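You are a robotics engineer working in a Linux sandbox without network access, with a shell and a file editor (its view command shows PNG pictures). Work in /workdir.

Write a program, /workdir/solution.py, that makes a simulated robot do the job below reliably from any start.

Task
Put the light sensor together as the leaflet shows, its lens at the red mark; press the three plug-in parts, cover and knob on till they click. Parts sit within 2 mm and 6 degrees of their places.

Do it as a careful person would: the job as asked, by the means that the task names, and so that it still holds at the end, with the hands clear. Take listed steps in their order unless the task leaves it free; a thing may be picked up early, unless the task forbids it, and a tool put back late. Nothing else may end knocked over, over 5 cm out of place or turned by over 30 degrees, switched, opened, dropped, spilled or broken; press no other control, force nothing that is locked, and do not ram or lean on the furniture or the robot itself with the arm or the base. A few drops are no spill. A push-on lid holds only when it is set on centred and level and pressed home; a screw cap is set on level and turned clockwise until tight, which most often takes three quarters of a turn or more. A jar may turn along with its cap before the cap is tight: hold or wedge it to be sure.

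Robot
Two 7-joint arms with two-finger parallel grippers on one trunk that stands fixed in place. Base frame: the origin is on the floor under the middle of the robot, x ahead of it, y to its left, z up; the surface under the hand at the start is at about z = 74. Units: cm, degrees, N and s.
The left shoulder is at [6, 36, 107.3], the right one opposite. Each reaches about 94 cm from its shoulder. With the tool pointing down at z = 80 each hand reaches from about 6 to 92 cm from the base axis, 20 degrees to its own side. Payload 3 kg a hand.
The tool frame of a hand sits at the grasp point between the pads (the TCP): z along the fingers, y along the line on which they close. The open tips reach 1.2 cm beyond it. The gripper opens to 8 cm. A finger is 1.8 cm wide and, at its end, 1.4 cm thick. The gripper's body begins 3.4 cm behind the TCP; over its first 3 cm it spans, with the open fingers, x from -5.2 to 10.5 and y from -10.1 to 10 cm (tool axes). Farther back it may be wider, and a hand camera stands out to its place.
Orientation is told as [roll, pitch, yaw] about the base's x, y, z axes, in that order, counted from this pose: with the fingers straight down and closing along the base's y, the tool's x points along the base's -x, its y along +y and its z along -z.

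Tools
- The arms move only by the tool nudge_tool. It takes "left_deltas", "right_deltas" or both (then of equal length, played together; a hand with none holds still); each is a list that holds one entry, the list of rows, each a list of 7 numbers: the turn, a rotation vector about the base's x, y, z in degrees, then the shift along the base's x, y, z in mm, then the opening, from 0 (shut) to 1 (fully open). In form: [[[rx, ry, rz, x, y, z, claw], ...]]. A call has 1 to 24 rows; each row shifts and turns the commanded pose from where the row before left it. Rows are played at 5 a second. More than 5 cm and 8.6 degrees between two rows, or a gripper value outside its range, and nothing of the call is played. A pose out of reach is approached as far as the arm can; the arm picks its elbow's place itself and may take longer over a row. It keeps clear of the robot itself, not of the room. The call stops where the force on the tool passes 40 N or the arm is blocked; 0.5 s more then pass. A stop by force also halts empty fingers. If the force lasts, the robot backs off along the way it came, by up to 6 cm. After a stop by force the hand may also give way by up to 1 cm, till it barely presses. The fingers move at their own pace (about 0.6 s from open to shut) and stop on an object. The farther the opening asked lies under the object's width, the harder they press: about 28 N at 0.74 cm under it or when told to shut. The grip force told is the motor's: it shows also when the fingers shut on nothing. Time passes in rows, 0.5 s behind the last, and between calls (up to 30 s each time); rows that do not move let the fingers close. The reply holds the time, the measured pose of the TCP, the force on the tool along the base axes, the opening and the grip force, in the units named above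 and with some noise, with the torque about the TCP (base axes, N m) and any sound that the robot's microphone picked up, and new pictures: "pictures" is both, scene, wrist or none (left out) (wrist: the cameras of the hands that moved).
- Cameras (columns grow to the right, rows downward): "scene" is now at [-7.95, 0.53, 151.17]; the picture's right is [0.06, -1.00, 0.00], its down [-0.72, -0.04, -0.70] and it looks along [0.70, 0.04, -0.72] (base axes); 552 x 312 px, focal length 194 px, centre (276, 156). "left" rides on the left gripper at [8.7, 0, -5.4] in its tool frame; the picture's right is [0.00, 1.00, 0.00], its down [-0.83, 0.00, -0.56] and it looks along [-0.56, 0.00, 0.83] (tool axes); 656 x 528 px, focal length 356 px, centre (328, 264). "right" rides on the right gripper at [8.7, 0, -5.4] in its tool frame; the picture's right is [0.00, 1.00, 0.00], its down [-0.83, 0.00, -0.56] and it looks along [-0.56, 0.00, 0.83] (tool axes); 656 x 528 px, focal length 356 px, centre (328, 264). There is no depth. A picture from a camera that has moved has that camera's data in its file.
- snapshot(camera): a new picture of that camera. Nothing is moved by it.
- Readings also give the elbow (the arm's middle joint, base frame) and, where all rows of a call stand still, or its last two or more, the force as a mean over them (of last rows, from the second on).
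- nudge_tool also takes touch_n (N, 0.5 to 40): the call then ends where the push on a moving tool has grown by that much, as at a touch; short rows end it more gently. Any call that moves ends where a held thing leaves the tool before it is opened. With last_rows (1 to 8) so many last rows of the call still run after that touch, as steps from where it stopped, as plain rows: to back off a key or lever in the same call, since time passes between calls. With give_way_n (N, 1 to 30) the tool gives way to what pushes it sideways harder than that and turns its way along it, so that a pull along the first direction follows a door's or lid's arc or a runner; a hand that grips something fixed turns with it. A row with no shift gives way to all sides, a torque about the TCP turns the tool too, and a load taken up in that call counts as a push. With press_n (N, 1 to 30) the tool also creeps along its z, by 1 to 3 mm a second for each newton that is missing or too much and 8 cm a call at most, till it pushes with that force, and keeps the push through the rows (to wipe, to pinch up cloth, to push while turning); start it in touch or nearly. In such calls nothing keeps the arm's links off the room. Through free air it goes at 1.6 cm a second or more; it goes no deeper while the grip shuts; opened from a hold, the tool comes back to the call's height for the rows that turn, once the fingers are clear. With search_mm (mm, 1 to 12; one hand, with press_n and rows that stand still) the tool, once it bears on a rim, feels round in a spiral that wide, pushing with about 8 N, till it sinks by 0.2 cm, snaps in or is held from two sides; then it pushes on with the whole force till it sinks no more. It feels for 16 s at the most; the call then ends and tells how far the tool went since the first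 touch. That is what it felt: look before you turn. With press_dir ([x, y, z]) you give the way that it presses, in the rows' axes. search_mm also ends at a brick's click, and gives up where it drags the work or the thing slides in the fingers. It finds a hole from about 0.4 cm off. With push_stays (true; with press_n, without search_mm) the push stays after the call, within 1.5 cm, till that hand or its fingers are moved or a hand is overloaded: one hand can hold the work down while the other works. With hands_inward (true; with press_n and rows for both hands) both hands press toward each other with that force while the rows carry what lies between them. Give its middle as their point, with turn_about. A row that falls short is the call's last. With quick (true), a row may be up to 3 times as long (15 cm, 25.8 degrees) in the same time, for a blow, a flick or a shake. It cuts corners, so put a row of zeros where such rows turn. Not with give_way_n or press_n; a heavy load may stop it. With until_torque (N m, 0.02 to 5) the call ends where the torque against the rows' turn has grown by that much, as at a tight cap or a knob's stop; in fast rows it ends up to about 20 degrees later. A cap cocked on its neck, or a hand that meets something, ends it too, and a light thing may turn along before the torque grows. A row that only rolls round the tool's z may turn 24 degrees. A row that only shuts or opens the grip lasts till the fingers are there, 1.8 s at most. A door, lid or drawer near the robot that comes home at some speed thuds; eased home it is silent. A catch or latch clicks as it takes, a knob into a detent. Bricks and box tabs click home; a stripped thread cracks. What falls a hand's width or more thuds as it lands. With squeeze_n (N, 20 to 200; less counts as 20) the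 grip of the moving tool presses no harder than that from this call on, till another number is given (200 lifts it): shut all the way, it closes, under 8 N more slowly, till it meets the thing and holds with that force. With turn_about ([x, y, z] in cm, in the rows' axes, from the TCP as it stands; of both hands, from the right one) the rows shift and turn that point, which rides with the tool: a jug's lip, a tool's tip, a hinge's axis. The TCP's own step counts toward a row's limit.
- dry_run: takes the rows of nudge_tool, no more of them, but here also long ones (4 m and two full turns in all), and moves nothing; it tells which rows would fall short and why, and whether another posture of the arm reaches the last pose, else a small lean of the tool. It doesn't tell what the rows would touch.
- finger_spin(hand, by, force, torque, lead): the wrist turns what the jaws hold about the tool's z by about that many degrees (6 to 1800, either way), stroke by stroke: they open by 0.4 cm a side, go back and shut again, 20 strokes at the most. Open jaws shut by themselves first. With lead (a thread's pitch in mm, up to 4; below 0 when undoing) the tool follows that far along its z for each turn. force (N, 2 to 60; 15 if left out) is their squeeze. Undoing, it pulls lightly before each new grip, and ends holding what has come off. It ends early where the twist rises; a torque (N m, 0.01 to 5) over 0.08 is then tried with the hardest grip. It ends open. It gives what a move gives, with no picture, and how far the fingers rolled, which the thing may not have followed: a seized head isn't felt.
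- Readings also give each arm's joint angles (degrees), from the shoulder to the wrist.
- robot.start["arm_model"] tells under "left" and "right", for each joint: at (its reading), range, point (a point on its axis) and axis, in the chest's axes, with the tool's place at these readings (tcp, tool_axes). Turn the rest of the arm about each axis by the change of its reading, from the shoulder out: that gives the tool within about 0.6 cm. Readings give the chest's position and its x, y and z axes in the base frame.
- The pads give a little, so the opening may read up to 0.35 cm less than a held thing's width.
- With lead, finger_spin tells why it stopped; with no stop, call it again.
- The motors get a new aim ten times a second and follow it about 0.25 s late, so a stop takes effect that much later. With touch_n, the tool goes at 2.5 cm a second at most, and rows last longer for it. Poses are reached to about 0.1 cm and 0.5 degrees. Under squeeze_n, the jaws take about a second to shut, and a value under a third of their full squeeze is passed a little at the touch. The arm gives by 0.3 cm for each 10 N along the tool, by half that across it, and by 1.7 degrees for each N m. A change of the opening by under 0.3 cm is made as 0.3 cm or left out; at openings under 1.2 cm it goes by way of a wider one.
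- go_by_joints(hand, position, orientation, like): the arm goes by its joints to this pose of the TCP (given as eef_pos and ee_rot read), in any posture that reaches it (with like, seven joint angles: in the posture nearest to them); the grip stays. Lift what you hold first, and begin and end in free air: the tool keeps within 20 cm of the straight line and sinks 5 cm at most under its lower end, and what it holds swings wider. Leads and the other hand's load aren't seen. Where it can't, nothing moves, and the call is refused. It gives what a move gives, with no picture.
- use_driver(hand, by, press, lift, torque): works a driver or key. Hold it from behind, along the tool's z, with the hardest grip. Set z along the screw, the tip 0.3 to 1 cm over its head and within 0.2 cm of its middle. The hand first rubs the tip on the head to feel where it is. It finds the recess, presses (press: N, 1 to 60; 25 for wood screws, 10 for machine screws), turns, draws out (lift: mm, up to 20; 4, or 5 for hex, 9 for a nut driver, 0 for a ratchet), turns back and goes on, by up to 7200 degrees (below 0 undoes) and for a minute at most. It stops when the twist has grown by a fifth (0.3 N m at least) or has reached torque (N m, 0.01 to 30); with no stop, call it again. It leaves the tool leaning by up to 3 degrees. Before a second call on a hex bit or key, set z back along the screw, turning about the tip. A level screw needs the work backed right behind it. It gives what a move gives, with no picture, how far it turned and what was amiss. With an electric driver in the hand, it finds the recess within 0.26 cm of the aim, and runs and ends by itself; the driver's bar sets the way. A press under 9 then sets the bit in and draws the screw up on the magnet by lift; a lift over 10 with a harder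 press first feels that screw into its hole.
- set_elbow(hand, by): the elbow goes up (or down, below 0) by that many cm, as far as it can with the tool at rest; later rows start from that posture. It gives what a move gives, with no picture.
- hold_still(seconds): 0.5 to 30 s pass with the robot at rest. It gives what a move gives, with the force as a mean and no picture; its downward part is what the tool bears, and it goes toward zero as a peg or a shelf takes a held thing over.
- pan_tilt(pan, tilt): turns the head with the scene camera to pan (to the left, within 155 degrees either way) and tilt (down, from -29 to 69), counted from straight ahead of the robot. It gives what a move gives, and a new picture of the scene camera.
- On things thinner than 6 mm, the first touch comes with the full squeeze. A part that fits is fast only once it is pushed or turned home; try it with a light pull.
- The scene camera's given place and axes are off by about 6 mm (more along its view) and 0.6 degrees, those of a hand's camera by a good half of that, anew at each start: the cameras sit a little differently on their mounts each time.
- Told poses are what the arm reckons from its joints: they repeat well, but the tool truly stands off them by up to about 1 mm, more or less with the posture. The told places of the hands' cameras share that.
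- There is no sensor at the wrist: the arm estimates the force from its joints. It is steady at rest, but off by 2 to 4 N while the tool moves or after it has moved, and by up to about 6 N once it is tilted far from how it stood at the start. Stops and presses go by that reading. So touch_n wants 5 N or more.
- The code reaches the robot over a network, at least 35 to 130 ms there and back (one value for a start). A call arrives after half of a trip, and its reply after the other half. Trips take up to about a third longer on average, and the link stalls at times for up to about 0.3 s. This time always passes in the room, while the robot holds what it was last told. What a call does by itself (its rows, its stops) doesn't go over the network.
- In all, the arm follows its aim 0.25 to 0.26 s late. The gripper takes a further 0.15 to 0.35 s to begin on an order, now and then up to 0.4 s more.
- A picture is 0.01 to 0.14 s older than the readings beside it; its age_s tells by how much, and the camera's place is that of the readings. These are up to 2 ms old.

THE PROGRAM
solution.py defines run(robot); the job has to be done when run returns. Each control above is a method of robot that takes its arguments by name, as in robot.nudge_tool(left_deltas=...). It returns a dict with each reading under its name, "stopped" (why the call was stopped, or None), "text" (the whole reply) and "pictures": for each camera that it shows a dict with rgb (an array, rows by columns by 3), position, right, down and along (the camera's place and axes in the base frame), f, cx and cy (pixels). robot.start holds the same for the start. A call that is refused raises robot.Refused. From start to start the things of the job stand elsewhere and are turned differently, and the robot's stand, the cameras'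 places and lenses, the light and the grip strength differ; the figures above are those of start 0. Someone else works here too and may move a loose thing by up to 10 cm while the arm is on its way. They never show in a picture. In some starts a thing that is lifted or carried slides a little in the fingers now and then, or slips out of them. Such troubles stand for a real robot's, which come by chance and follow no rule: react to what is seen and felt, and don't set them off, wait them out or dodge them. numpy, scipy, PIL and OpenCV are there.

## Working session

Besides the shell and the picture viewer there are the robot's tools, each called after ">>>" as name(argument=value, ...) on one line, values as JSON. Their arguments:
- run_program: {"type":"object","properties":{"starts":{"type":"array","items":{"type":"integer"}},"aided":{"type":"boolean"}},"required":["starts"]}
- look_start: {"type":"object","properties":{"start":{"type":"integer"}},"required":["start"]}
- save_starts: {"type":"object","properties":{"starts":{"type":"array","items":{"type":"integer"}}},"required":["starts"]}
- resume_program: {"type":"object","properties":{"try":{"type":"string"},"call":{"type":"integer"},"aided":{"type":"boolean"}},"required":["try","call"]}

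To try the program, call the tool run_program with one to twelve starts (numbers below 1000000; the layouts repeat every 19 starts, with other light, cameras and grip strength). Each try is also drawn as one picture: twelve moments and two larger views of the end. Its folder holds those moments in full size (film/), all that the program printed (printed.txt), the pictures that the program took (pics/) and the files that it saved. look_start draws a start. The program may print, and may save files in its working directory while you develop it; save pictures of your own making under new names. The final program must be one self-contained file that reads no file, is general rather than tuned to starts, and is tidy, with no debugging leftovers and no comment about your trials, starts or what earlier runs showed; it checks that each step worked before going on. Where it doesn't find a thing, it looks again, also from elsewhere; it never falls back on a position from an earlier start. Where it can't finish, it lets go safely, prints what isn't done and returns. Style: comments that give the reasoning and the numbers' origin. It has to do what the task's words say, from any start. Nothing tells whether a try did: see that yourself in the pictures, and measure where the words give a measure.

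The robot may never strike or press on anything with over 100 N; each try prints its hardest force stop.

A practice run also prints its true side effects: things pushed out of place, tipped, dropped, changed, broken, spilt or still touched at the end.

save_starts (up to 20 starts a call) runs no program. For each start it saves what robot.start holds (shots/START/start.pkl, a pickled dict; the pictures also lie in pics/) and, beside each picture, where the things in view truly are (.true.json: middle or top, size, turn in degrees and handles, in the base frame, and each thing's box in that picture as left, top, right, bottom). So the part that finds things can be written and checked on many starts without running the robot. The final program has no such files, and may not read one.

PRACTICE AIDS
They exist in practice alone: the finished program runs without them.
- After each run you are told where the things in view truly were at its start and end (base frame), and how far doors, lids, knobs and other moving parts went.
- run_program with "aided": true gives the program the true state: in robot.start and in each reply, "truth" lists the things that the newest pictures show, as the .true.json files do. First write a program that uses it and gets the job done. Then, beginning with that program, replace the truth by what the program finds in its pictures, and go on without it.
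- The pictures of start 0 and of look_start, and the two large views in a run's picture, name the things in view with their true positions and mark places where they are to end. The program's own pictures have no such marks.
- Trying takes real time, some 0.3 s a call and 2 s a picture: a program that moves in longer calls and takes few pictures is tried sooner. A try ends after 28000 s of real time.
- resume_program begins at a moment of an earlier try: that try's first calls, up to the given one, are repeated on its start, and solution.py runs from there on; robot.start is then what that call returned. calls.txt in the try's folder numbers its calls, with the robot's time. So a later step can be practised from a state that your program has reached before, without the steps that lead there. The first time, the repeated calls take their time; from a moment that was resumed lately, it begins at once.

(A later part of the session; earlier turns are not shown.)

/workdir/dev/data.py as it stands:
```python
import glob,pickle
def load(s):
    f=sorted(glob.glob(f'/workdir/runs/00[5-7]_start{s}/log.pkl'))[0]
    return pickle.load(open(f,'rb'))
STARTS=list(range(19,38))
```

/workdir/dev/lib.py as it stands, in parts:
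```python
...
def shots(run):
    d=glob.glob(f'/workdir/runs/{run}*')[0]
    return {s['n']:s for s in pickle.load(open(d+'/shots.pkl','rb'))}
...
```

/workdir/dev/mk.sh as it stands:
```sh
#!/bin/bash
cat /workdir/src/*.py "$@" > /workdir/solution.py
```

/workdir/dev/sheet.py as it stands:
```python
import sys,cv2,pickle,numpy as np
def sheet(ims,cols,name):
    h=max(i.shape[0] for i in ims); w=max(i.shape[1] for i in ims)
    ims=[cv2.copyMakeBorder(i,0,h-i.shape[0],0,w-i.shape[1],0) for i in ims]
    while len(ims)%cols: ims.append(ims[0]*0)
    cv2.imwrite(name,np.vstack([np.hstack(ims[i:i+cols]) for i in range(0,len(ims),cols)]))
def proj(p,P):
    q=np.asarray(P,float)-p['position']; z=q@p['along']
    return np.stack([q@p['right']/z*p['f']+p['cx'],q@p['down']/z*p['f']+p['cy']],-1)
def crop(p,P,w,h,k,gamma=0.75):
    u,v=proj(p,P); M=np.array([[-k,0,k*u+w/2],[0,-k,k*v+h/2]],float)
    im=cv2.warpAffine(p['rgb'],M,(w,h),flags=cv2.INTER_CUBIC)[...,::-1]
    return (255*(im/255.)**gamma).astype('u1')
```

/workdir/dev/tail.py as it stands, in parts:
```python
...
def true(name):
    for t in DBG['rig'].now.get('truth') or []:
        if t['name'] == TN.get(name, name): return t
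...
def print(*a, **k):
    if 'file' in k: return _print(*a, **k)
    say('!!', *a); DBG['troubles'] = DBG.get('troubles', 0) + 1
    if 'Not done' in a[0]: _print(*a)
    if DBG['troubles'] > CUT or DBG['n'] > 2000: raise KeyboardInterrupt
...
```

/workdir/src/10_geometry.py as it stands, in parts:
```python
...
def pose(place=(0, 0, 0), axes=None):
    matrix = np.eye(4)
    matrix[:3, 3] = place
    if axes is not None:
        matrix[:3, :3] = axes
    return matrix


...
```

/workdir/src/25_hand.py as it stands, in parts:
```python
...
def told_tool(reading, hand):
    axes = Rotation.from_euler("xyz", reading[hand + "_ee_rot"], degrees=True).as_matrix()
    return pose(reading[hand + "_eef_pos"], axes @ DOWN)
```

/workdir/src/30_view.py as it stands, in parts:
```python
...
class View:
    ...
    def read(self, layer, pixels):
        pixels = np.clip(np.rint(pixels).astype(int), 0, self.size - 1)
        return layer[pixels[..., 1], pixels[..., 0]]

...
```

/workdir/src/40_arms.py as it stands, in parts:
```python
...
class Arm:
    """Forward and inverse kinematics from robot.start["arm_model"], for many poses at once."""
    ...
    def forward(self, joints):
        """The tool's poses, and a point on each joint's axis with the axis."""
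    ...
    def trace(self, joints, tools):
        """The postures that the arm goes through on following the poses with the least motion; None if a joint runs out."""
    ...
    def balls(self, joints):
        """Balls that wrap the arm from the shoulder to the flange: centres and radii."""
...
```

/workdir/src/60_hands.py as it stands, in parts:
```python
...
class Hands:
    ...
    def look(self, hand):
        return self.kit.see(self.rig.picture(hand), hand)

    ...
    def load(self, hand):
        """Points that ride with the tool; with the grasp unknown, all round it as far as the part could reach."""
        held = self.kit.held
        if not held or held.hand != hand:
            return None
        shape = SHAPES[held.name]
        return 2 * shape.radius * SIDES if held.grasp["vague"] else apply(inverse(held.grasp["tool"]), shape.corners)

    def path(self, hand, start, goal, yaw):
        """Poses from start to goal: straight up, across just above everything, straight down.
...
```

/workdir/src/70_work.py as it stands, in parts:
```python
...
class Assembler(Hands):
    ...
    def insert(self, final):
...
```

```bash
cd /workdir; python - <<'E'
import json,glob
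for s in range(19):
    d=json.load(open(glob.glob(f'shots/{s}/pics/*scene*.true.json')[0]))
    L=d if isinstance(d,list) else d.get('things',d)
    known=('kit board','sensor','circuit','relay','blade','terminal','lens','socket','trimmer','leaflet')
    print(s,[(t['name'],t.get('centre') or t.get('top'),t.get('size')) for t in L if not t['name'].startswith(known) or 'base' in t['name']])
E
```

```text
0 [('yellow cloth', [61.6, -48.0, 75.7], None), ('sensor base', [69.0, -1.0, 76.7], [11.0, 5.2, 3.8]), ('grey t-shirt', [65.7, 46.7, 78.4], None)]
1 [('grey t-shirt', [65.7, 46.7, 78.4], None), ('yellow cloth', [61.6, -47.9, 75.7], None), ('sensor base', [69.0, -1.0, 76.7], [11.0, 5.2, 3.8])]
2 [('yellow cloth', [56.6, -47.9, 75.7], None), ('sensor base', [64.0, -1.0, 76.7], [11.0, 5.2, 3.8]), ('grey t-shirt', [60.7, 46.7, 78.4], None)]
3 [('sensor base', [64.0, 9.0, 76.7], [11.0, 5.2, 3.8]), ('yellow cloth', [56.6, -37.9, 75.7], None), ('grey t-shirt', [60.7, 56.7, 78.4], None)]
4 [('grey t-shirt', [60.7, 46.7, 78.4], None), ('sensor base', [64.0, -1.0, 76.7], [11.0, 5.2, 3.8]), ('yellow cloth', [56.6, -47.9, 75.7], None)]
5 [('sensor base', [69.0, -6.0, 76.7], [11.0, 5.2, 3.8]), ('grey t-shirt', [65.7, 41.7, 78.4], None), ('yellow cloth', [61.6, -52.9, 75.7], None)]
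6 [('grey t-shirt', [60.7, 46.7, 78.4], None), ('sensor base', [64.0, -1.0, 76.7], [11.0, 5.2, 3.8]), ('yellow cloth', [56.6, -48.0, 75.7], None)]
7 [('sensor base', [64.0, 9.0, 76.7], [11.0, 5.2, 3.8]), ('grey t-shirt', [60.7, 56.7, 78.4], None), ('yellow cloth', [56.6, -38.0, 75.7], None)]
8 [('grey t-shirt', [60.7, 46.7, 78.4], None), ('yellow cloth', [56.6, -48.0, 75.7], None), ('sensor base', [64.0, -1.0, 76.7], [11.0, 5.2, 3.8])]
9 [('yellow cloth', [61.6, -42.9, 75.7], None), ('sensor base', [69.0, 4.0, 76.7], [11.0, 5.2, 3.8]), ('grey t-shirt', [65.7, 51.7, 78.4], None)]
10 [('yellow cloth', [56.6, -52.9, 75.7], None), ('sensor base', [64.0, -6.0, 76.7], [11.0, 5.2, 3.8]), ('grey t-shirt', [60.7, 41.7, 78.4], None)]
11 [('sensor base', [69.0, -1.0, 76.7], [11.0, 5.2, 3.8]), ('yellow cloth', [61.6, -47.9, 75.7], None), ('grey t-shirt', [65.7, 46.7, 78.4], None)]
12 [('yellow cloth', [61.6, -42.9, 75.7], None), ('sensor base', [69.0, 4.0, 76.7], [11.0, 5.2, 3.8]), ('grey t-shirt', [65.7, 51.7, 78.4], None)]
13 [('sensor base', [74.0, -1.0, 76.7], [11.0, 5.2, 3.8]), ('grey t-shirt', [70.7, 46.7, 78.4], None), ('yellow cloth', [66.6, -47.9, 75.7], None)]
14 [('yellow cloth', [56.6, -48.0, 75.7], None), ('sensor base', [64.0, -1.0, 76.7], [11.0, 5.2, 3.8])]
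15 [('sensor base', [69.0, 4.0, 76.7], [11.0, 5.2, 3.8]), ('yellow cloth', [61.6, -42.9, 75.7], None), ('grey t-shirt', [65.7, 51.7, 78.4], None)]
16 [('yellow cloth', [61.6, -43.0, 75.7], None), ('sensor base', [69.0, 4.0, 76.7], [11.0, 5.2, 3.8]), ('grey t-shirt', [65.7, 51.7, 78.4], None)]
17 [('yellow cloth', [56.6, -42.9, 75.7], None), ('sensor base', [64.0, 4.0, 76.7], [11.0, 5.2, 3.8]), ('grey t-shirt', [60.7, 51.7, 78.4], None)]
18 [('grey t-shirt', [60.7, 46.7, 78.4], None), ('yellow cloth', [56.6, -48.0, 75.7], None), ('sensor base', [64.0, -1.0, 76.7], [11.0, 5.2, 3.8])]
```

View /workdir/runs/016_start41/film/11_1126s.png

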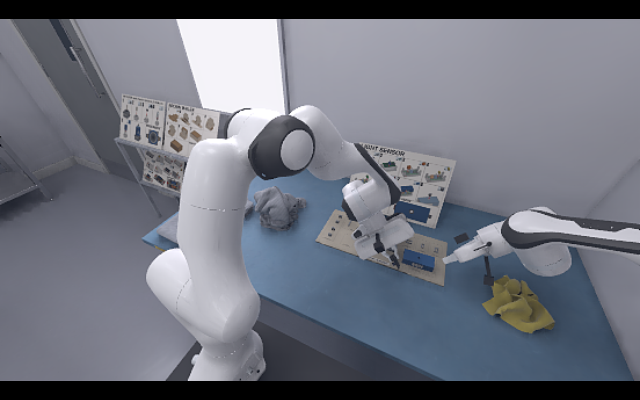

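```bash
cd /workdir; cat > solution.py <<'E'
import pickle
def run(robot):
    out=[]
    for pan,tilt in ((-45,15),(-80,15),(-110,15),(-70,45),(45,15),(90,15)):
        r=robot.pan_tilt(pan=pan,tilt=tilt)
        out.append((pan,tilt,r['pictures']['scene'],r.get('truth')))
        print(pan,tilt,[(t['name'],t.get('centre') or t.get('top'),t.get('size')) for t in r.get('truth') or [] if (t.get('centre') or t.get('top'))[1]<-40 or (t.get('centre') or t.get('top'))[1]>60])
    pickle.dump(out,open('look.pkl','wb'))
E
```

```text
(no output)
```

>>> run_program(starts=[41], aided=true)

```text
start 41: the program ran to its end; ended at 11 s after 6 calls; force stops 0; side effects: none; picture: runs/017_start41/film.png
truly, at the start (base frame, cm): lens panel middle [60.4, 24.9, 75.2], turned 141.0 degrees; socket panel middle [77.1, 9.4, 74.8], turned 136.0 degrees; circuit board middle [70.7, 23.1, 77.6], turned -143.0 degrees; relay middle [59.8, 20.7, 75.5], turned -1.0 degrees; blade fuse middle [77.1, 11.4, 74.3], turned 22.0 degrees; terminal plug middle [68.3, 0.9, 75.3], turned 169.0 degrees; sensor cover middle [59.5, -6.0, 76.1], turned -88.0 degrees; trimmer knob middle [69.4, 12.9, 75.4], turned 46.0 degrees; grey t-shirt middle [60.7, 56.7, 78.4], its own corners (two of the hem, then the upper outer ends) [[61.6, 47.3, 74.4], [58.8, 57.7, 74.2], [73.6, 48.6, 75.2], [54.8, 49.8, 74.1]], the middle of its top edge [64.0, 67.7, 74.4], 12% lying open; sensor base middle [64.0, 9.0, 76.7], turned -90.0 degrees; sensor kit board middle [64.0, 9.0, 75.1], turned -90.0 degrees; yellow cloth middle [56.6, -38.0, 75.7], its own corners [[66.7, -35.4, 74.8], [64.6, -43.5, 74.1], [51.4, -41.5, 74.1], [51.7, -27.9, 74.1]], 29% lying open
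truly, at the end (base frame, cm): lens panel middle [60.4, 24.9, 75.2], turned 141.0 degrees; socket panel middle [77.1, 9.4, 74.8], turned 136.0 degrees; circuit board middle [70.7, 23.1, 77.6], turned -143.0 degrees; relay middle [59.8, 20.7, 75.5], turned -1.0 degrees; blade fuse middle [77.1, 11.4, 74.3], turned 22.0 degrees; terminal plug middle [68.3, 0.9, 75.3], turned 169.0 degrees; sensor cover middle [59.5, -6.0, 76.1], turned -88.0 degrees; trimmer knob middle [69.4, 12.9, 75.4], turned 46.0 degrees; grey t-shirt middle [60.7, 56.7, 78.4], its own corners (two of the hem, then the upper outer ends) [[61.6, 47.3, 74.4], [58.8, 57.7, 74.2], [73.6, 48.6, 75.2], [54.8, 49.8, 74.1]], the middle of its top edge [64.0, 67.7, 74.4], 12% lying open; sensor base middle [64.0, 9.0, 76.7], turned -90.0 degrees; sensor kit board middle [64.0, 9.0, 75.1], turned -90.0 degrees; yellow cloth middle [56.6, -38.0, 75.7], its own corners [[66.7, -35.4, 74.8], [64.6, -43.5, 74.1], [51.4, -41.5, 74.1], [51.7, -27.9, 74.1]], 29% lying open
-45 15 []
-80 15 []
-110 15 []
-70 45 []
45 15 []
90 15 []
```

```bash
cd /workdir; dev/mk.sh dev/tail.py; python - <<'E'
import pickle,cv2,numpy as np
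o=pickle.load(open('runs/017_start41/look.pkl','rb'))
ims=[cv2.resize(p[2]['rgb'][...,::-1],None,fx=1.5,fy=1.5) for p in o]
cv2.imwrite('dev/o.png',np.vstack([np.hstack(ims[0:2]),np.hstack(ims[2:4]),np.hstack(ims[4:6])]))
for p in o: print(p[0],p[1],{k:np.round(v,2) for k,v in p[2].items() if k!='rgb'})
E
```

```text
-45 15 {'position': array([ -9.39,  -7.  , 156.21]), 'right': array([-0.71, -0.71,  0.  ]), 'down': array([-0.18,  0.18, -0.97]), 'along': array([ 0.68, -0.68, -0.26]), 'f': np.float64(213.2), 'cx': np.float64(276.0), 'cy': np.float64(156.0), 'age_s': np.float64(0.04)}
-80 15 {'position': array([-14.68,  -9.75, 156.22]), 'right': array([-0.98, -0.17,  0.  ]), 'down': array([-0.05,  0.26, -0.97]), 'along': array([ 0.17, -0.95, -0.26]), 'f': np.float64(213.2), 'cx': np.float64(276.0), 'cy': np.float64(156.0), 'age_s': np.float64(0.02)}
-110 15 {'position': array([-19.79,  -9.3 , 156.22]), 'right': array([-0.94,  0.34,  0.  ]), 'down': array([ 0.09,  0.24, -0.97]), 'along': array([-0.33, -0.91, -0.26]), 'f': np.float64(213.2), 'cx': np.float64(276.0), 'cy': np.float64(156.0), 'age_s': np.float64(0.04)}
-70 45 {'position': array([-13.49,  -8.03, 151.28]), 'right': array([-0.94, -0.34,  0.  ]), 'down': array([-0.24,  0.67, -0.71]), 'along': array([ 0.24, -0.66, -0.71]), 'f': np.float64(213.2), 'cx': np.float64(276.0), 'cy': np.float64(156.0), 'age_s': np.float64(0.03)}
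45 15 {'position': array([ -9.4 ,   7.02, 156.23]), 'right': array([ 0.71, -0.71,  0.  ]), 'down': array([-0.18, -0.18, -0.97]), 'along': array([ 0.68,  0.68, -0.26]), 'f': np.float64(213.2), 'cx': np.float64(276.0), 'cy': np.float64(156.0), 'age_s': np.float64(0.02)}
90 15 {'position': array([-16.38,   9.91, 156.23]), 'right': array([ 1., -0.,  0.]), 'down': array([-0.  , -0.26, -0.97]), 'along': array([ 0.  ,  0.97, -0.26]), 'f': np.float64(213.2), 'cx': np.float64(276.0), 'cy': np.float64(156.0), 'age_s': np.float64(0.03)}
```

View /workdir/dev/o.png

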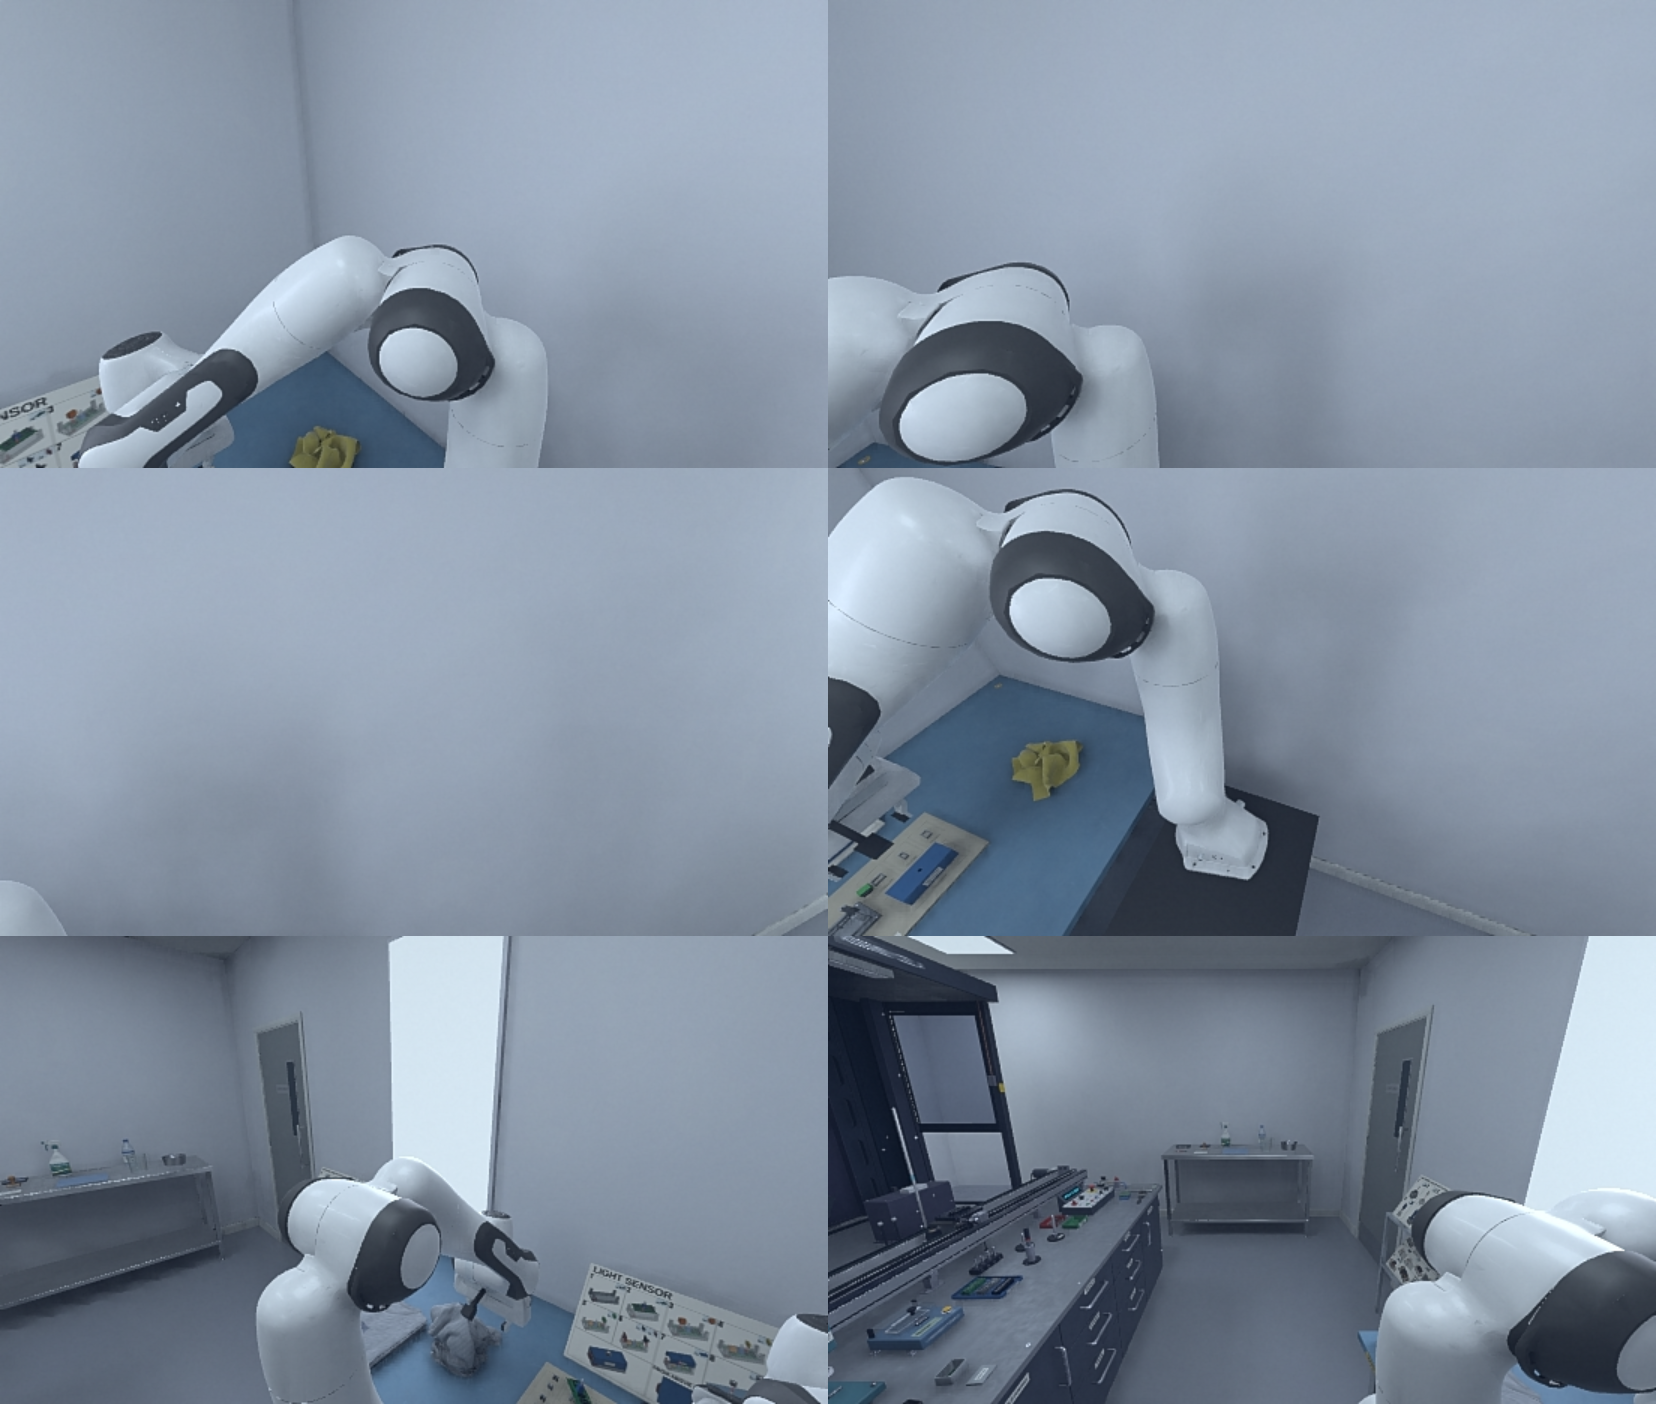

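```bash
cd /workdir; cat > /tmp/a.py <<'E'
import pickle,numpy as np,sys
sys.path.insert(0,'dev')
exec(open('solution.py').read().split('# ---- development logging')[0])
np.set_printoptions(precision=1,suppress=True,linewidth=160)
o=pickle.load(open('runs/017_start41/look.pkl','rb'))
def hit(p,u,v,z):
    d=p['along']+p['right']*(u-p['cx'])/p['f']+p['down']*(v-p['cy'])/p['f']
    return p['position']+d*(z-p['position'][2])/d[2]
p=o[3][2]
print(hit(p,114.7,139.3,74),hit(p,210,165.3,74),hit(p,(1420-828)/1.5,(897-468)/1.5,0))
st=pickle.load(open('shots/3/start.pkl','rb'))
a=Arm(st,'right')
print(a.points,a.axes,a.at)
for j in ([-38,66,66,126,-12,31,-51],[-56,60,72,130,-10,41,-53]):
    t,P,W=a.forward(j); P,W=P[0],W[0]
    print(P); print(W)
    c,r=a.balls(j); print('old',(c[0][:,1]-r))
    up=P[1]+W[2]*((P[3]-P[1])@W[2]); fo=P[5]+W[4]*((P[3]-P[5])@W[4])
    print(up,fo,np.linalg.norm(up-P[3]),np.linalg.norm(fo-P[3]))
E
python /tmp/a.py; grep -n "joint angles\|right_elbow" runs/016_start41/calls.txt | head -3; sed -n 615,625p runs/016_start41/calls.txt | cut -c1-300
```

```text
[101.5 -62.3  74. ] [ 41.  -63.4  74. ] [-70.6 -67.5   0. ]
[[  6.  -36.  107.3]
 [  6.  -36.  107.3]
 [  5.5 -36.2 138.9]
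 [ 12.5 -32.  139.1]
 [ 43.3 -13.5 123.2]
 [ 43.3 -13.5 123.2]
 [ 50.9  -8.9 112.5]] [[ 0.   0.   1. ]
 [-0.4  0.9  0. ]
 [-0.  -0.   1. ]
 [-0.5  0.9 -0. ]
 [ 0.7  0.4 -0.6]
 [-0.5  0.9  0. ]
 [ 0.   0.  -1. ]] [ 25.3  -1.1   5.8 127.    0.1  54.   31. ]
[[  6.  -36.  107.3]
 [  6.  -36.  107.3]
 [ 28.8 -53.7 120.2]
 [ 34.5 -48.6 117.1]
 [ 47.9 -17.5  97.3]
 [ 47.9 -17.5  97.3]
 [ 51.7  -6.1  90.5]]
[[ 0.   0.   1. ]
 [ 0.6  0.8  0. ]
 [ 0.7 -0.6  0.4]
 [-0.   0.5  0.8]
 [ 0.1  0.8 -0.5]
 [-0.2  0.6  0.8]
 [-0.4  0.7 -0.6]]
old [-47.  -49.2 -54.5 -59.6 -49.9 -41.1 -35.3 -27.5 -21.7 -16.1]
[ 28.8 -53.7 120.2] [ 42.7 -49.4 118. ] 8.249731745559043 8.255828571310499
[[  6.  -36.  107.3]
 [  6.  -36.  107.3]
 [ 21.3 -58.7 123.1]
 [ 28.6 -55.3 120.9]
 [ 50.  -28.1 102.4]
 [ 50.  -28.1 102.4]
 [ 54.6 -17.4  95. ]]
[[ 0.   0.   1. ]
 [ 0.8  0.6  0. ]
 [ 0.5 -0.7  0.5]
 [-0.   0.6  0.8]
 [ 0.4  0.8 -0.5]
 [-0.2  0.6  0.8]
 [-0.3  0.7 -0.6]]
old [-47.  -51.4 -58.9 -66.3 -57.5 -49.7 -44.9 -38.1 -33.  -27.4]
[ 21.3 -58.7 123.1] [ 36.3 -57.7 122.6] 8.249762202013864 8.255828571307617
615 1076.4 s nudge_tool
616 1078.2 s nudge_tool
617 1079.8 s nudge_tool
618 1081.4 s nudge_tool
619 1083.6 s nudge_tool
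620 1083.8 s dry_run
621 1085.0 s nudge_tool
622 1086.0 s nudge_tool
623 1086.4 s dry_run
624 1087.5 s nudge_tool
625 1088.6 s nudge_tool
```

```bash
cd /workdir; cat dev/ks.py; cat dev/lib.py | head -60; grep -n -B8 -A8 'fell short' runs/016_start44/log.txt
```

```text
# kinematic stand-in for the robot: tests planning and paths with perfect sight
exec(open('/workdir/dev/lib.py').read())
import copy
verbose='v' in sys.argv
class Robot:
    class Refused(Exception): pass
    def __init__(s,st):
        s.start=st; s.arms={h:Arm(st,h) for h in HANDS}; s.q={h:np.array(st[h+'_joint angles']) for h in HANDS}; s.n=Counter()
        for a in s.arms.values(): a.low-=1; a.high+=1; a.low[3]=28; a.low[5]=-33
        s.open=dict.fromkeys(HANDS,8.); s.width=dict.fromkeys(HANDS,0); s.worst=9
    def tool(s,h): return s.arms[h].forward(s.q[h])[0][0]
    def reading(s,**k):
        r=dict(stopped=None,text='',**k)
        for h in HANDS:
            T=s.tool(h); r.update({h+'_eef_pos':T[:3,3],h+'_ee_rot':Rotation.from_matrix(T[:3,:3]@DOWN).as_euler('xyz',degrees=True),h+'_joint angles':s.q[h],h+'_grip_width':s.open[h],h+'_force':[0,0,0]})
        return r
    def rows(s,k):
        h=[h for h in HANDS if h+'_deltas' in k][0]; T=s.tool(h); q=s.q[h]; ok=True
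        for r in k[h+'_deltas'][0]:
            T=pose(T[:3,3]+np.array(r[3:6])/10,turn(r[:3],1)@T[:3,:3])
            if np.abs(r[:6]).max()>0: (q,),(o,)=s.arms[h].solve(T[None],[q],6 if np.abs(r[:6]).max()<31 else 14,0,0); ok&=o
        return h,q,ok,r[6]*8
    def nudge_tool(s,**k):
        h,s.q[h],ok,o=s.rows(k); s.open[h]=max(o,s.width[h]-.1) if o==0 else o; s.n['nudge']+=1; s.n['rows']+=len(k[h+'_deltas'][0]); s.n['pics']+='pictures' in k
        if not ok: s.n['SHORT']+=1
        (a,ra),(b,rb)=[s.arms[h].balls(s.q[h]) for h in HANDS]; s.worst=min(s.worst,(np.linalg.norm(a[0][:,None]-b[0],axis=-1)-ra-ra[:,None]).min())
        return s.reading()
    def dry_run(s,**k): return dict(text='' if s.rows(k)[2] else 'fall short')
    def go_by_joints(s,hand,position,orientation,like):
        if np.linalg.norm(s.tool(hand)[:3,3]-position)>4: s.n['FARJOINT']+=1
        s.q[hand]=np.array(like); s.n['joints']+=1; return s.reading()
class FS:
    def polish(s,p,*a): return s.settle(p)
    def by_edges(s,p,*a): return s.settle(p[0])
    sights=[]
    def settle(s,place,*a,**k): return Fit(TRUE.get(s.n,place) if False else s.place(place),50,50,1)
def search(s,name,views,expected=False):
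    f=FS(); f.n=name; f.place=lambda p:(s.places[name] if name in s.places else W.tool(s.held.hand)@inverse(s.held.grasp['tool'])); return f
TRUE={}
Kit.see=lambda s,r,h:None; Kit.search=search; Kit.has_gone=lambda *a:False; Kit.has_shifted=lambda *a:False; Kit.refit=lambda *a:True
Kit.measure_hold=lambda s,n,g,v:g.copy(); Kit.calibrate=lambda s,v:setattr(s,'calibrated',True); View=lambda *a:None
Rig.push=lambda s,h,w:True
def wrap(cls,name,before=None,after=None):
    f=getattr(cls,name)
    def g(self,*a,**k):
        if before: before(self,*a,**k)
        r=f(self,*a,**k)
        if after: after(self,r,*a,**k)
        return r
    setattr(cls,name,g)
wrap(Assembler,'close_on',before=lambda s,h,n,p,g:s.rig.robot.width.update({h:g['width']}))
def fall(s,r):
    n=s.last; P=s.kit.places[n]; k=np.abs(P[2,:3]).argmax()
    if n in PANELS or n=='fuse': k=1
    up=P[:3,k]*np.sign(P[2,k]+1e-9)
    if not (n=='socket panel' and P[2,1]>0):
        P=turned_about(P,s.kit.middle(n),Rotation.align_vectors([Z],[up])[0].as_matrix())
    c=apply(P,SHAPES[n].corners); s.kit.places[n]=shifted(P,-Z*(c[:,2]-ground(s.kit.tray,c)).min())
wrap(Assembler,'put_down',before=lambda s:(setattr(s,'last',s.kit.held.name),OUT.append('down')),after=fall)
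def gd(name,g): return f"{'xyz'[np.abs(g['clamp'][:3,1]).argmax()]}{g['width']:.1f}c{grip_cost(name,np.array([g]))[0][0]:.2f}g{g['gap']:.2f}"
wrap(Planner,'route',after=lambda s,r,name,holds,b:len(holds)==2 and OUT.append('--' if r is None else f"{r.cost:.1f}{'' if r.meeting is None else 'H'}"+(f"({r.hand[0]} {gd(name,r.grasp)}>{gd(name,r.final)} s{r.final['short']:.1f})" if verbose else '')))
wrap(Assembler,'pick',before=lambda s,n,h,g:OUT.append(('pinch ' if g['vague'] else '')+n[:3]) if g['vague'] or n!=s.cur else None)
wrap(Assembler,'install',before=lambda s,n:(setattr(s,'cur',n),OUT.append('|'+n[:2].upper())))
_p=print
def print(*a,**k): OUT.append('['+a[0].split(': ')[-1][:40]+']')
for s in [int(a) for a in sys.argv[1:] if a!='v'] or STARTS:
    t0=time.time(); st,T,B,L,pl=pickle.load(open('/workdir/dev/worlds.pkl','rb'))[s]; OUT=[]; R=Robot(st); k=Kit(T); k.base,k.leaflet,k.places=B,L,pl
    rig=Rig(R); rig.now=R.reading(); W=Assembler(rig,k); done=list(itertools.takewhile(W.install,SEATS)); W.stand_clear()
    _p(s,'OK' if len(done)==8 else 'FAIL',' '.join(OUT)[:900],dict(R.n),f'{R.worst:.0f} {time.time()-t0:.0f}s',flush=True)
import sys,glob,time,pickle,os; sys.path.insert(0,'/workdir/dev')
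for f in sorted(glob.glob('/workdir/src/*.py')): exec(compile(open(f).read(),f,'exec'))
from data import *
from sheet import sheet
np.set_printoptions(precision=3,suppress=True,linewidth=200)
def mkview(p):
    v=View({**p['reading'],'pictures':{p['cam']:p}},p['cam']); v.tag=p['tag']; v.raw=p['rgb']; v.reading=p['reading']
    return v
def truth(log):
    t={}
    for p in log:
        for x in p['reading'].get('truth',[]): t[x['name']]=x
    return t
def overlay(v,bodies,centre=None,w=656,h=528,k=1,blinds=None,gamma=.7,rad=1.):
    u=v.centre if centre is None else v.project(np.array([centre]))[0]; M=np.array([[-k,0,k*u[0]+w/2],[0,-k,k*u[1]+h/2]])
    im=cv2.warpAffine(v.raw,M,(w,h),flags=cv2.INTER_CUBIC)[...,::-1]; im=(255*(im/255.)**gamma).astype('u1')
    if blinds is None: blinds=np.full(v.size[::-1],1e4)
    for sh,T in bodies:
        P,_,o=v.edges(sh,T,blinds)
        for p,s in zip(v.pixels(P)@M[:,:2].T+M[:,2],o): cv2.circle(im,tuple((p*8).astype(int)),int(8*rad),(255,0,255) if s else (0,255,255),-1,cv2.LINE_AA,3)
    return im
def scene(s):
    log=load(s); vs=[mkview(p) for p in log[3:]]; c=pickle.load(open('/workdir/dev/cal.pkl','rb'))[s]
    for v,(m,k) in zip(vs,c['cams']): v.mount,v.slack=m,k
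    return log,vs,c['T'],c['B']
TN={'cover':'sensor cover','board':'circuit board','lens panel':'lens panel','relay':'relay','plug':'terminal plug','fuse':'blade fuse','socket panel':'socket panel','knob':'trimmer knob'}
def vs_truth(name,P,t):
    m=apply(P,SHAPES[name].middle); tilt=np.degrees(np.arccos(np.clip(P[2,2],-1,1)))
    return m-t['centre'],tilt-t.get('tilt',0)
PAL=np.array([dict(tray=(170,200,215),table=(255,200,120),grey=(150,150,150),metal=(190,170,190),white=(255,255,255),dark=(0,0,0),slate=(70,70,70),hole=(60,0,60),red=(0,0,255),orange=(0,130,255),yellow=(0,220,220),green=(0,220,0),board=(0,100,0),blue=(200,0,0))[k] for k in STUFFS[:-1]],'u1')
def classmap(v):
    E=EVIDENCE.copy(); E[STUFFS.index('hole')]=-2; return PAL[E.argmax(0)][v.cells][...,::-1]
def shots(run):
    d=glob.glob(f'/workdir/runs/{run}*')[0]
    return {s['n']:s for s in pickle.load(open(d+'/shots.pkl','rb'))}
def shot_view(s):
    rgb=cv2.imdecode(s['jpg'],1)[...,::-1].copy(); v=View({**s['reading'],'pictures':{s['hand']:{**s['pic'],'rgb':rgb}}},s['hand'],s['mount']); v.slack=s['slack']; v.raw=rgb
    v.white=s['white']; v.cells=colour_cells(v.image,v.white); return v
def shot_kit(s):
    k=Kit(s['tray']); k.base,k.leaflet,k.places,k.seated=s['base'],s['leaflet'],dict(s['places']),list(s['seated']); return k
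def shot_bodies(s,v):
    b=shot_kit(s).bodies()
    if s['held']:
        n,h,g=s['held']; b.append((SHAPES[n],(v.tool if h==v.source else v.tools[h])@inverse(g['tool'])))
    return b
159-576 INSTALL socket panel
160-588 refit socket panel True [73.24  1.38 75.73] t41 (err [0.14 0.08 0.03] t41) 0.77/0.74/1.00 0.73/0.80/0.99 FLIP 
161-588 route socket panel None
162-588 LAY_OUT socket panel
163-588 PICK socket panel left
164-596   onto left socket panel fit 32.9/0.75/0.79 x4.6 c0.10 g0.50 s0.00 vague
165-602   probe left 1.94 F6 left 0.05 drift [0.01 0.01 0.  ]  [-0.6, -1.3, 1.2]
166-603   grip left 0.00 -> 1.66 28.2N
167:604 !! socket panel: the left hand fell short of its aim
168-605 PUT_DOWN
169-608   probe left 6.62 F6 left 4.38 drift [ 0.04  0.   -0.  ] stop [-0.7, -1.2, 0.8]
170-622 refit socket panel False [61.09 11.28 75.72] t41 (err [ 2.49 -0.32  0.12] t90) 0.53/0.21/1.00 0.48/0.20/0.93 
171-622 find socket panel [58.63 11.67 75.56] t90 (err [ 0.03  0.07 -0.04] t90) 0.48/0.82/1.00 0.48/0.77/0.99
172-622 route socket panel 1.78 left x3.9 c0.41 g0.50 s0.00 > y0.3 c0.26 g0.35 s0.05 t0 H
173-622 PICK socket panel left
174-629   onto left socket panel fit 25.2/0.55/0.80 x3.9 c0.41 g0.50 s0.00 
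175-637   probe left 1.60 F6 left 0.03 drift [-0.08 -0.07  0.03]  [-0.8, -2.3, 0.3]
```

```bash
cd /workdir/dev; cat > /tmp/a.py <<'E'
exec(open('/workdir/dev/lib.py').read())
S=shots('016_start44')
st=pickle.load(open('/workdir/shots/3/start.pkl','rb')); a=Arm(st,'left'); print(a.low,a.high)
for n in sorted(S):
    if 595<=n<=606: r=S[n]['reading']; print(n,r['left_joint angles'],r['left_eef_pos'],r['left_ee_rot'],r['left_force'],r['left_moment'])
# does trace predict start 41?
S=shots('016_start41'); a=Arm(st,'right')
for n in sorted(S):
    if 595<=n<=626: r=S[n]['reading']; print(n,r['right_joint angles'],r['right_eef_pos'],r['right_ee_rot'])
j0=np.array(S[607]['reading']['right_joint angles']); T0=told_tool(S[607]['reading'],'right'); T1=told_tool(S[622]['reading'],'right')
print(a.trace(j0,[pose(T0[:3,3]+t*(T1-T0)[:3,3],T0[:3,:3]) for t in np.linspace(0,1,6)]))
E
python /tmp/a.py
```

```text
[-163.  -98. -163.   33. -163.    5. -208.] [163.  98. 163. 173. 163. 178. 118.]
595 [22.0, 56.3, 7.2, 71.6, -7.8, 52.3, -9.1] [72.99, 1.88, 80.53] [0.3, -0.3, -39.9] [-1.2, -0.6, 1.0] [0.07, -0.07, -0.04]
605 [21.9, 56.9, 7.5, 69.9, -7.4, 54.0, -9.5] [73.09, 1.7, 80.74] [-0.4, 0.3, -39.9] [-0.6, -1.7, 0.6] [0.31, -0.16, -0.04]
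595 [42.6, 37.0, 5.8, 112.2, -6.6, 31.3, 81.5] [46.48, 9.79, 78.29] [-0.1, 0.1, -28.7]
598 [-38.5, 66.5, 65.6, 125.6, -12.5, 30.6, -51.3] [48.68, 0.36, 84.02] [40.5, -36.8, 62.1]
602 [-38.5, 66.5, 65.6, 125.6, -12.5, 30.6, -51.3] [48.68, 0.37, 84.02] [40.5, -36.8, 62.1]
604 [-38.5, 66.5, 65.6, 125.6, -12.5, 30.6, -51.3] [48.68, 0.37, 84.02] [40.5, -36.8, 62.1]
606 [-38.5, 66.5, 65.6, 125.6, -12.5, 30.6, -51.3] [48.68, 0.36, 84.02] [40.5, -36.8, 62.1]
622 [-56.0, 60.3, 71.5, 129.9, -9.8, 40.7, -53.1] [51.43, -10.51, 88.4] [40.7, -34.8, 58.3]
625 [-56.0, 60.0, 71.5, 130.0, -9.5, 40.5, -52.4] [51.48, -10.61, 88.44] [41.0, -34.2, 57.4]Traceback (most recent call last):
  File "/tmp/a.py", line 10, in <module>
    j0=np.array(S[607]['reading']['right_joint angles']); T0=told_tool(S[607]['reading'],'right'); T1=told_tool(S[622]['reading'],'right')
                ~^^^^^
KeyError: 607
```

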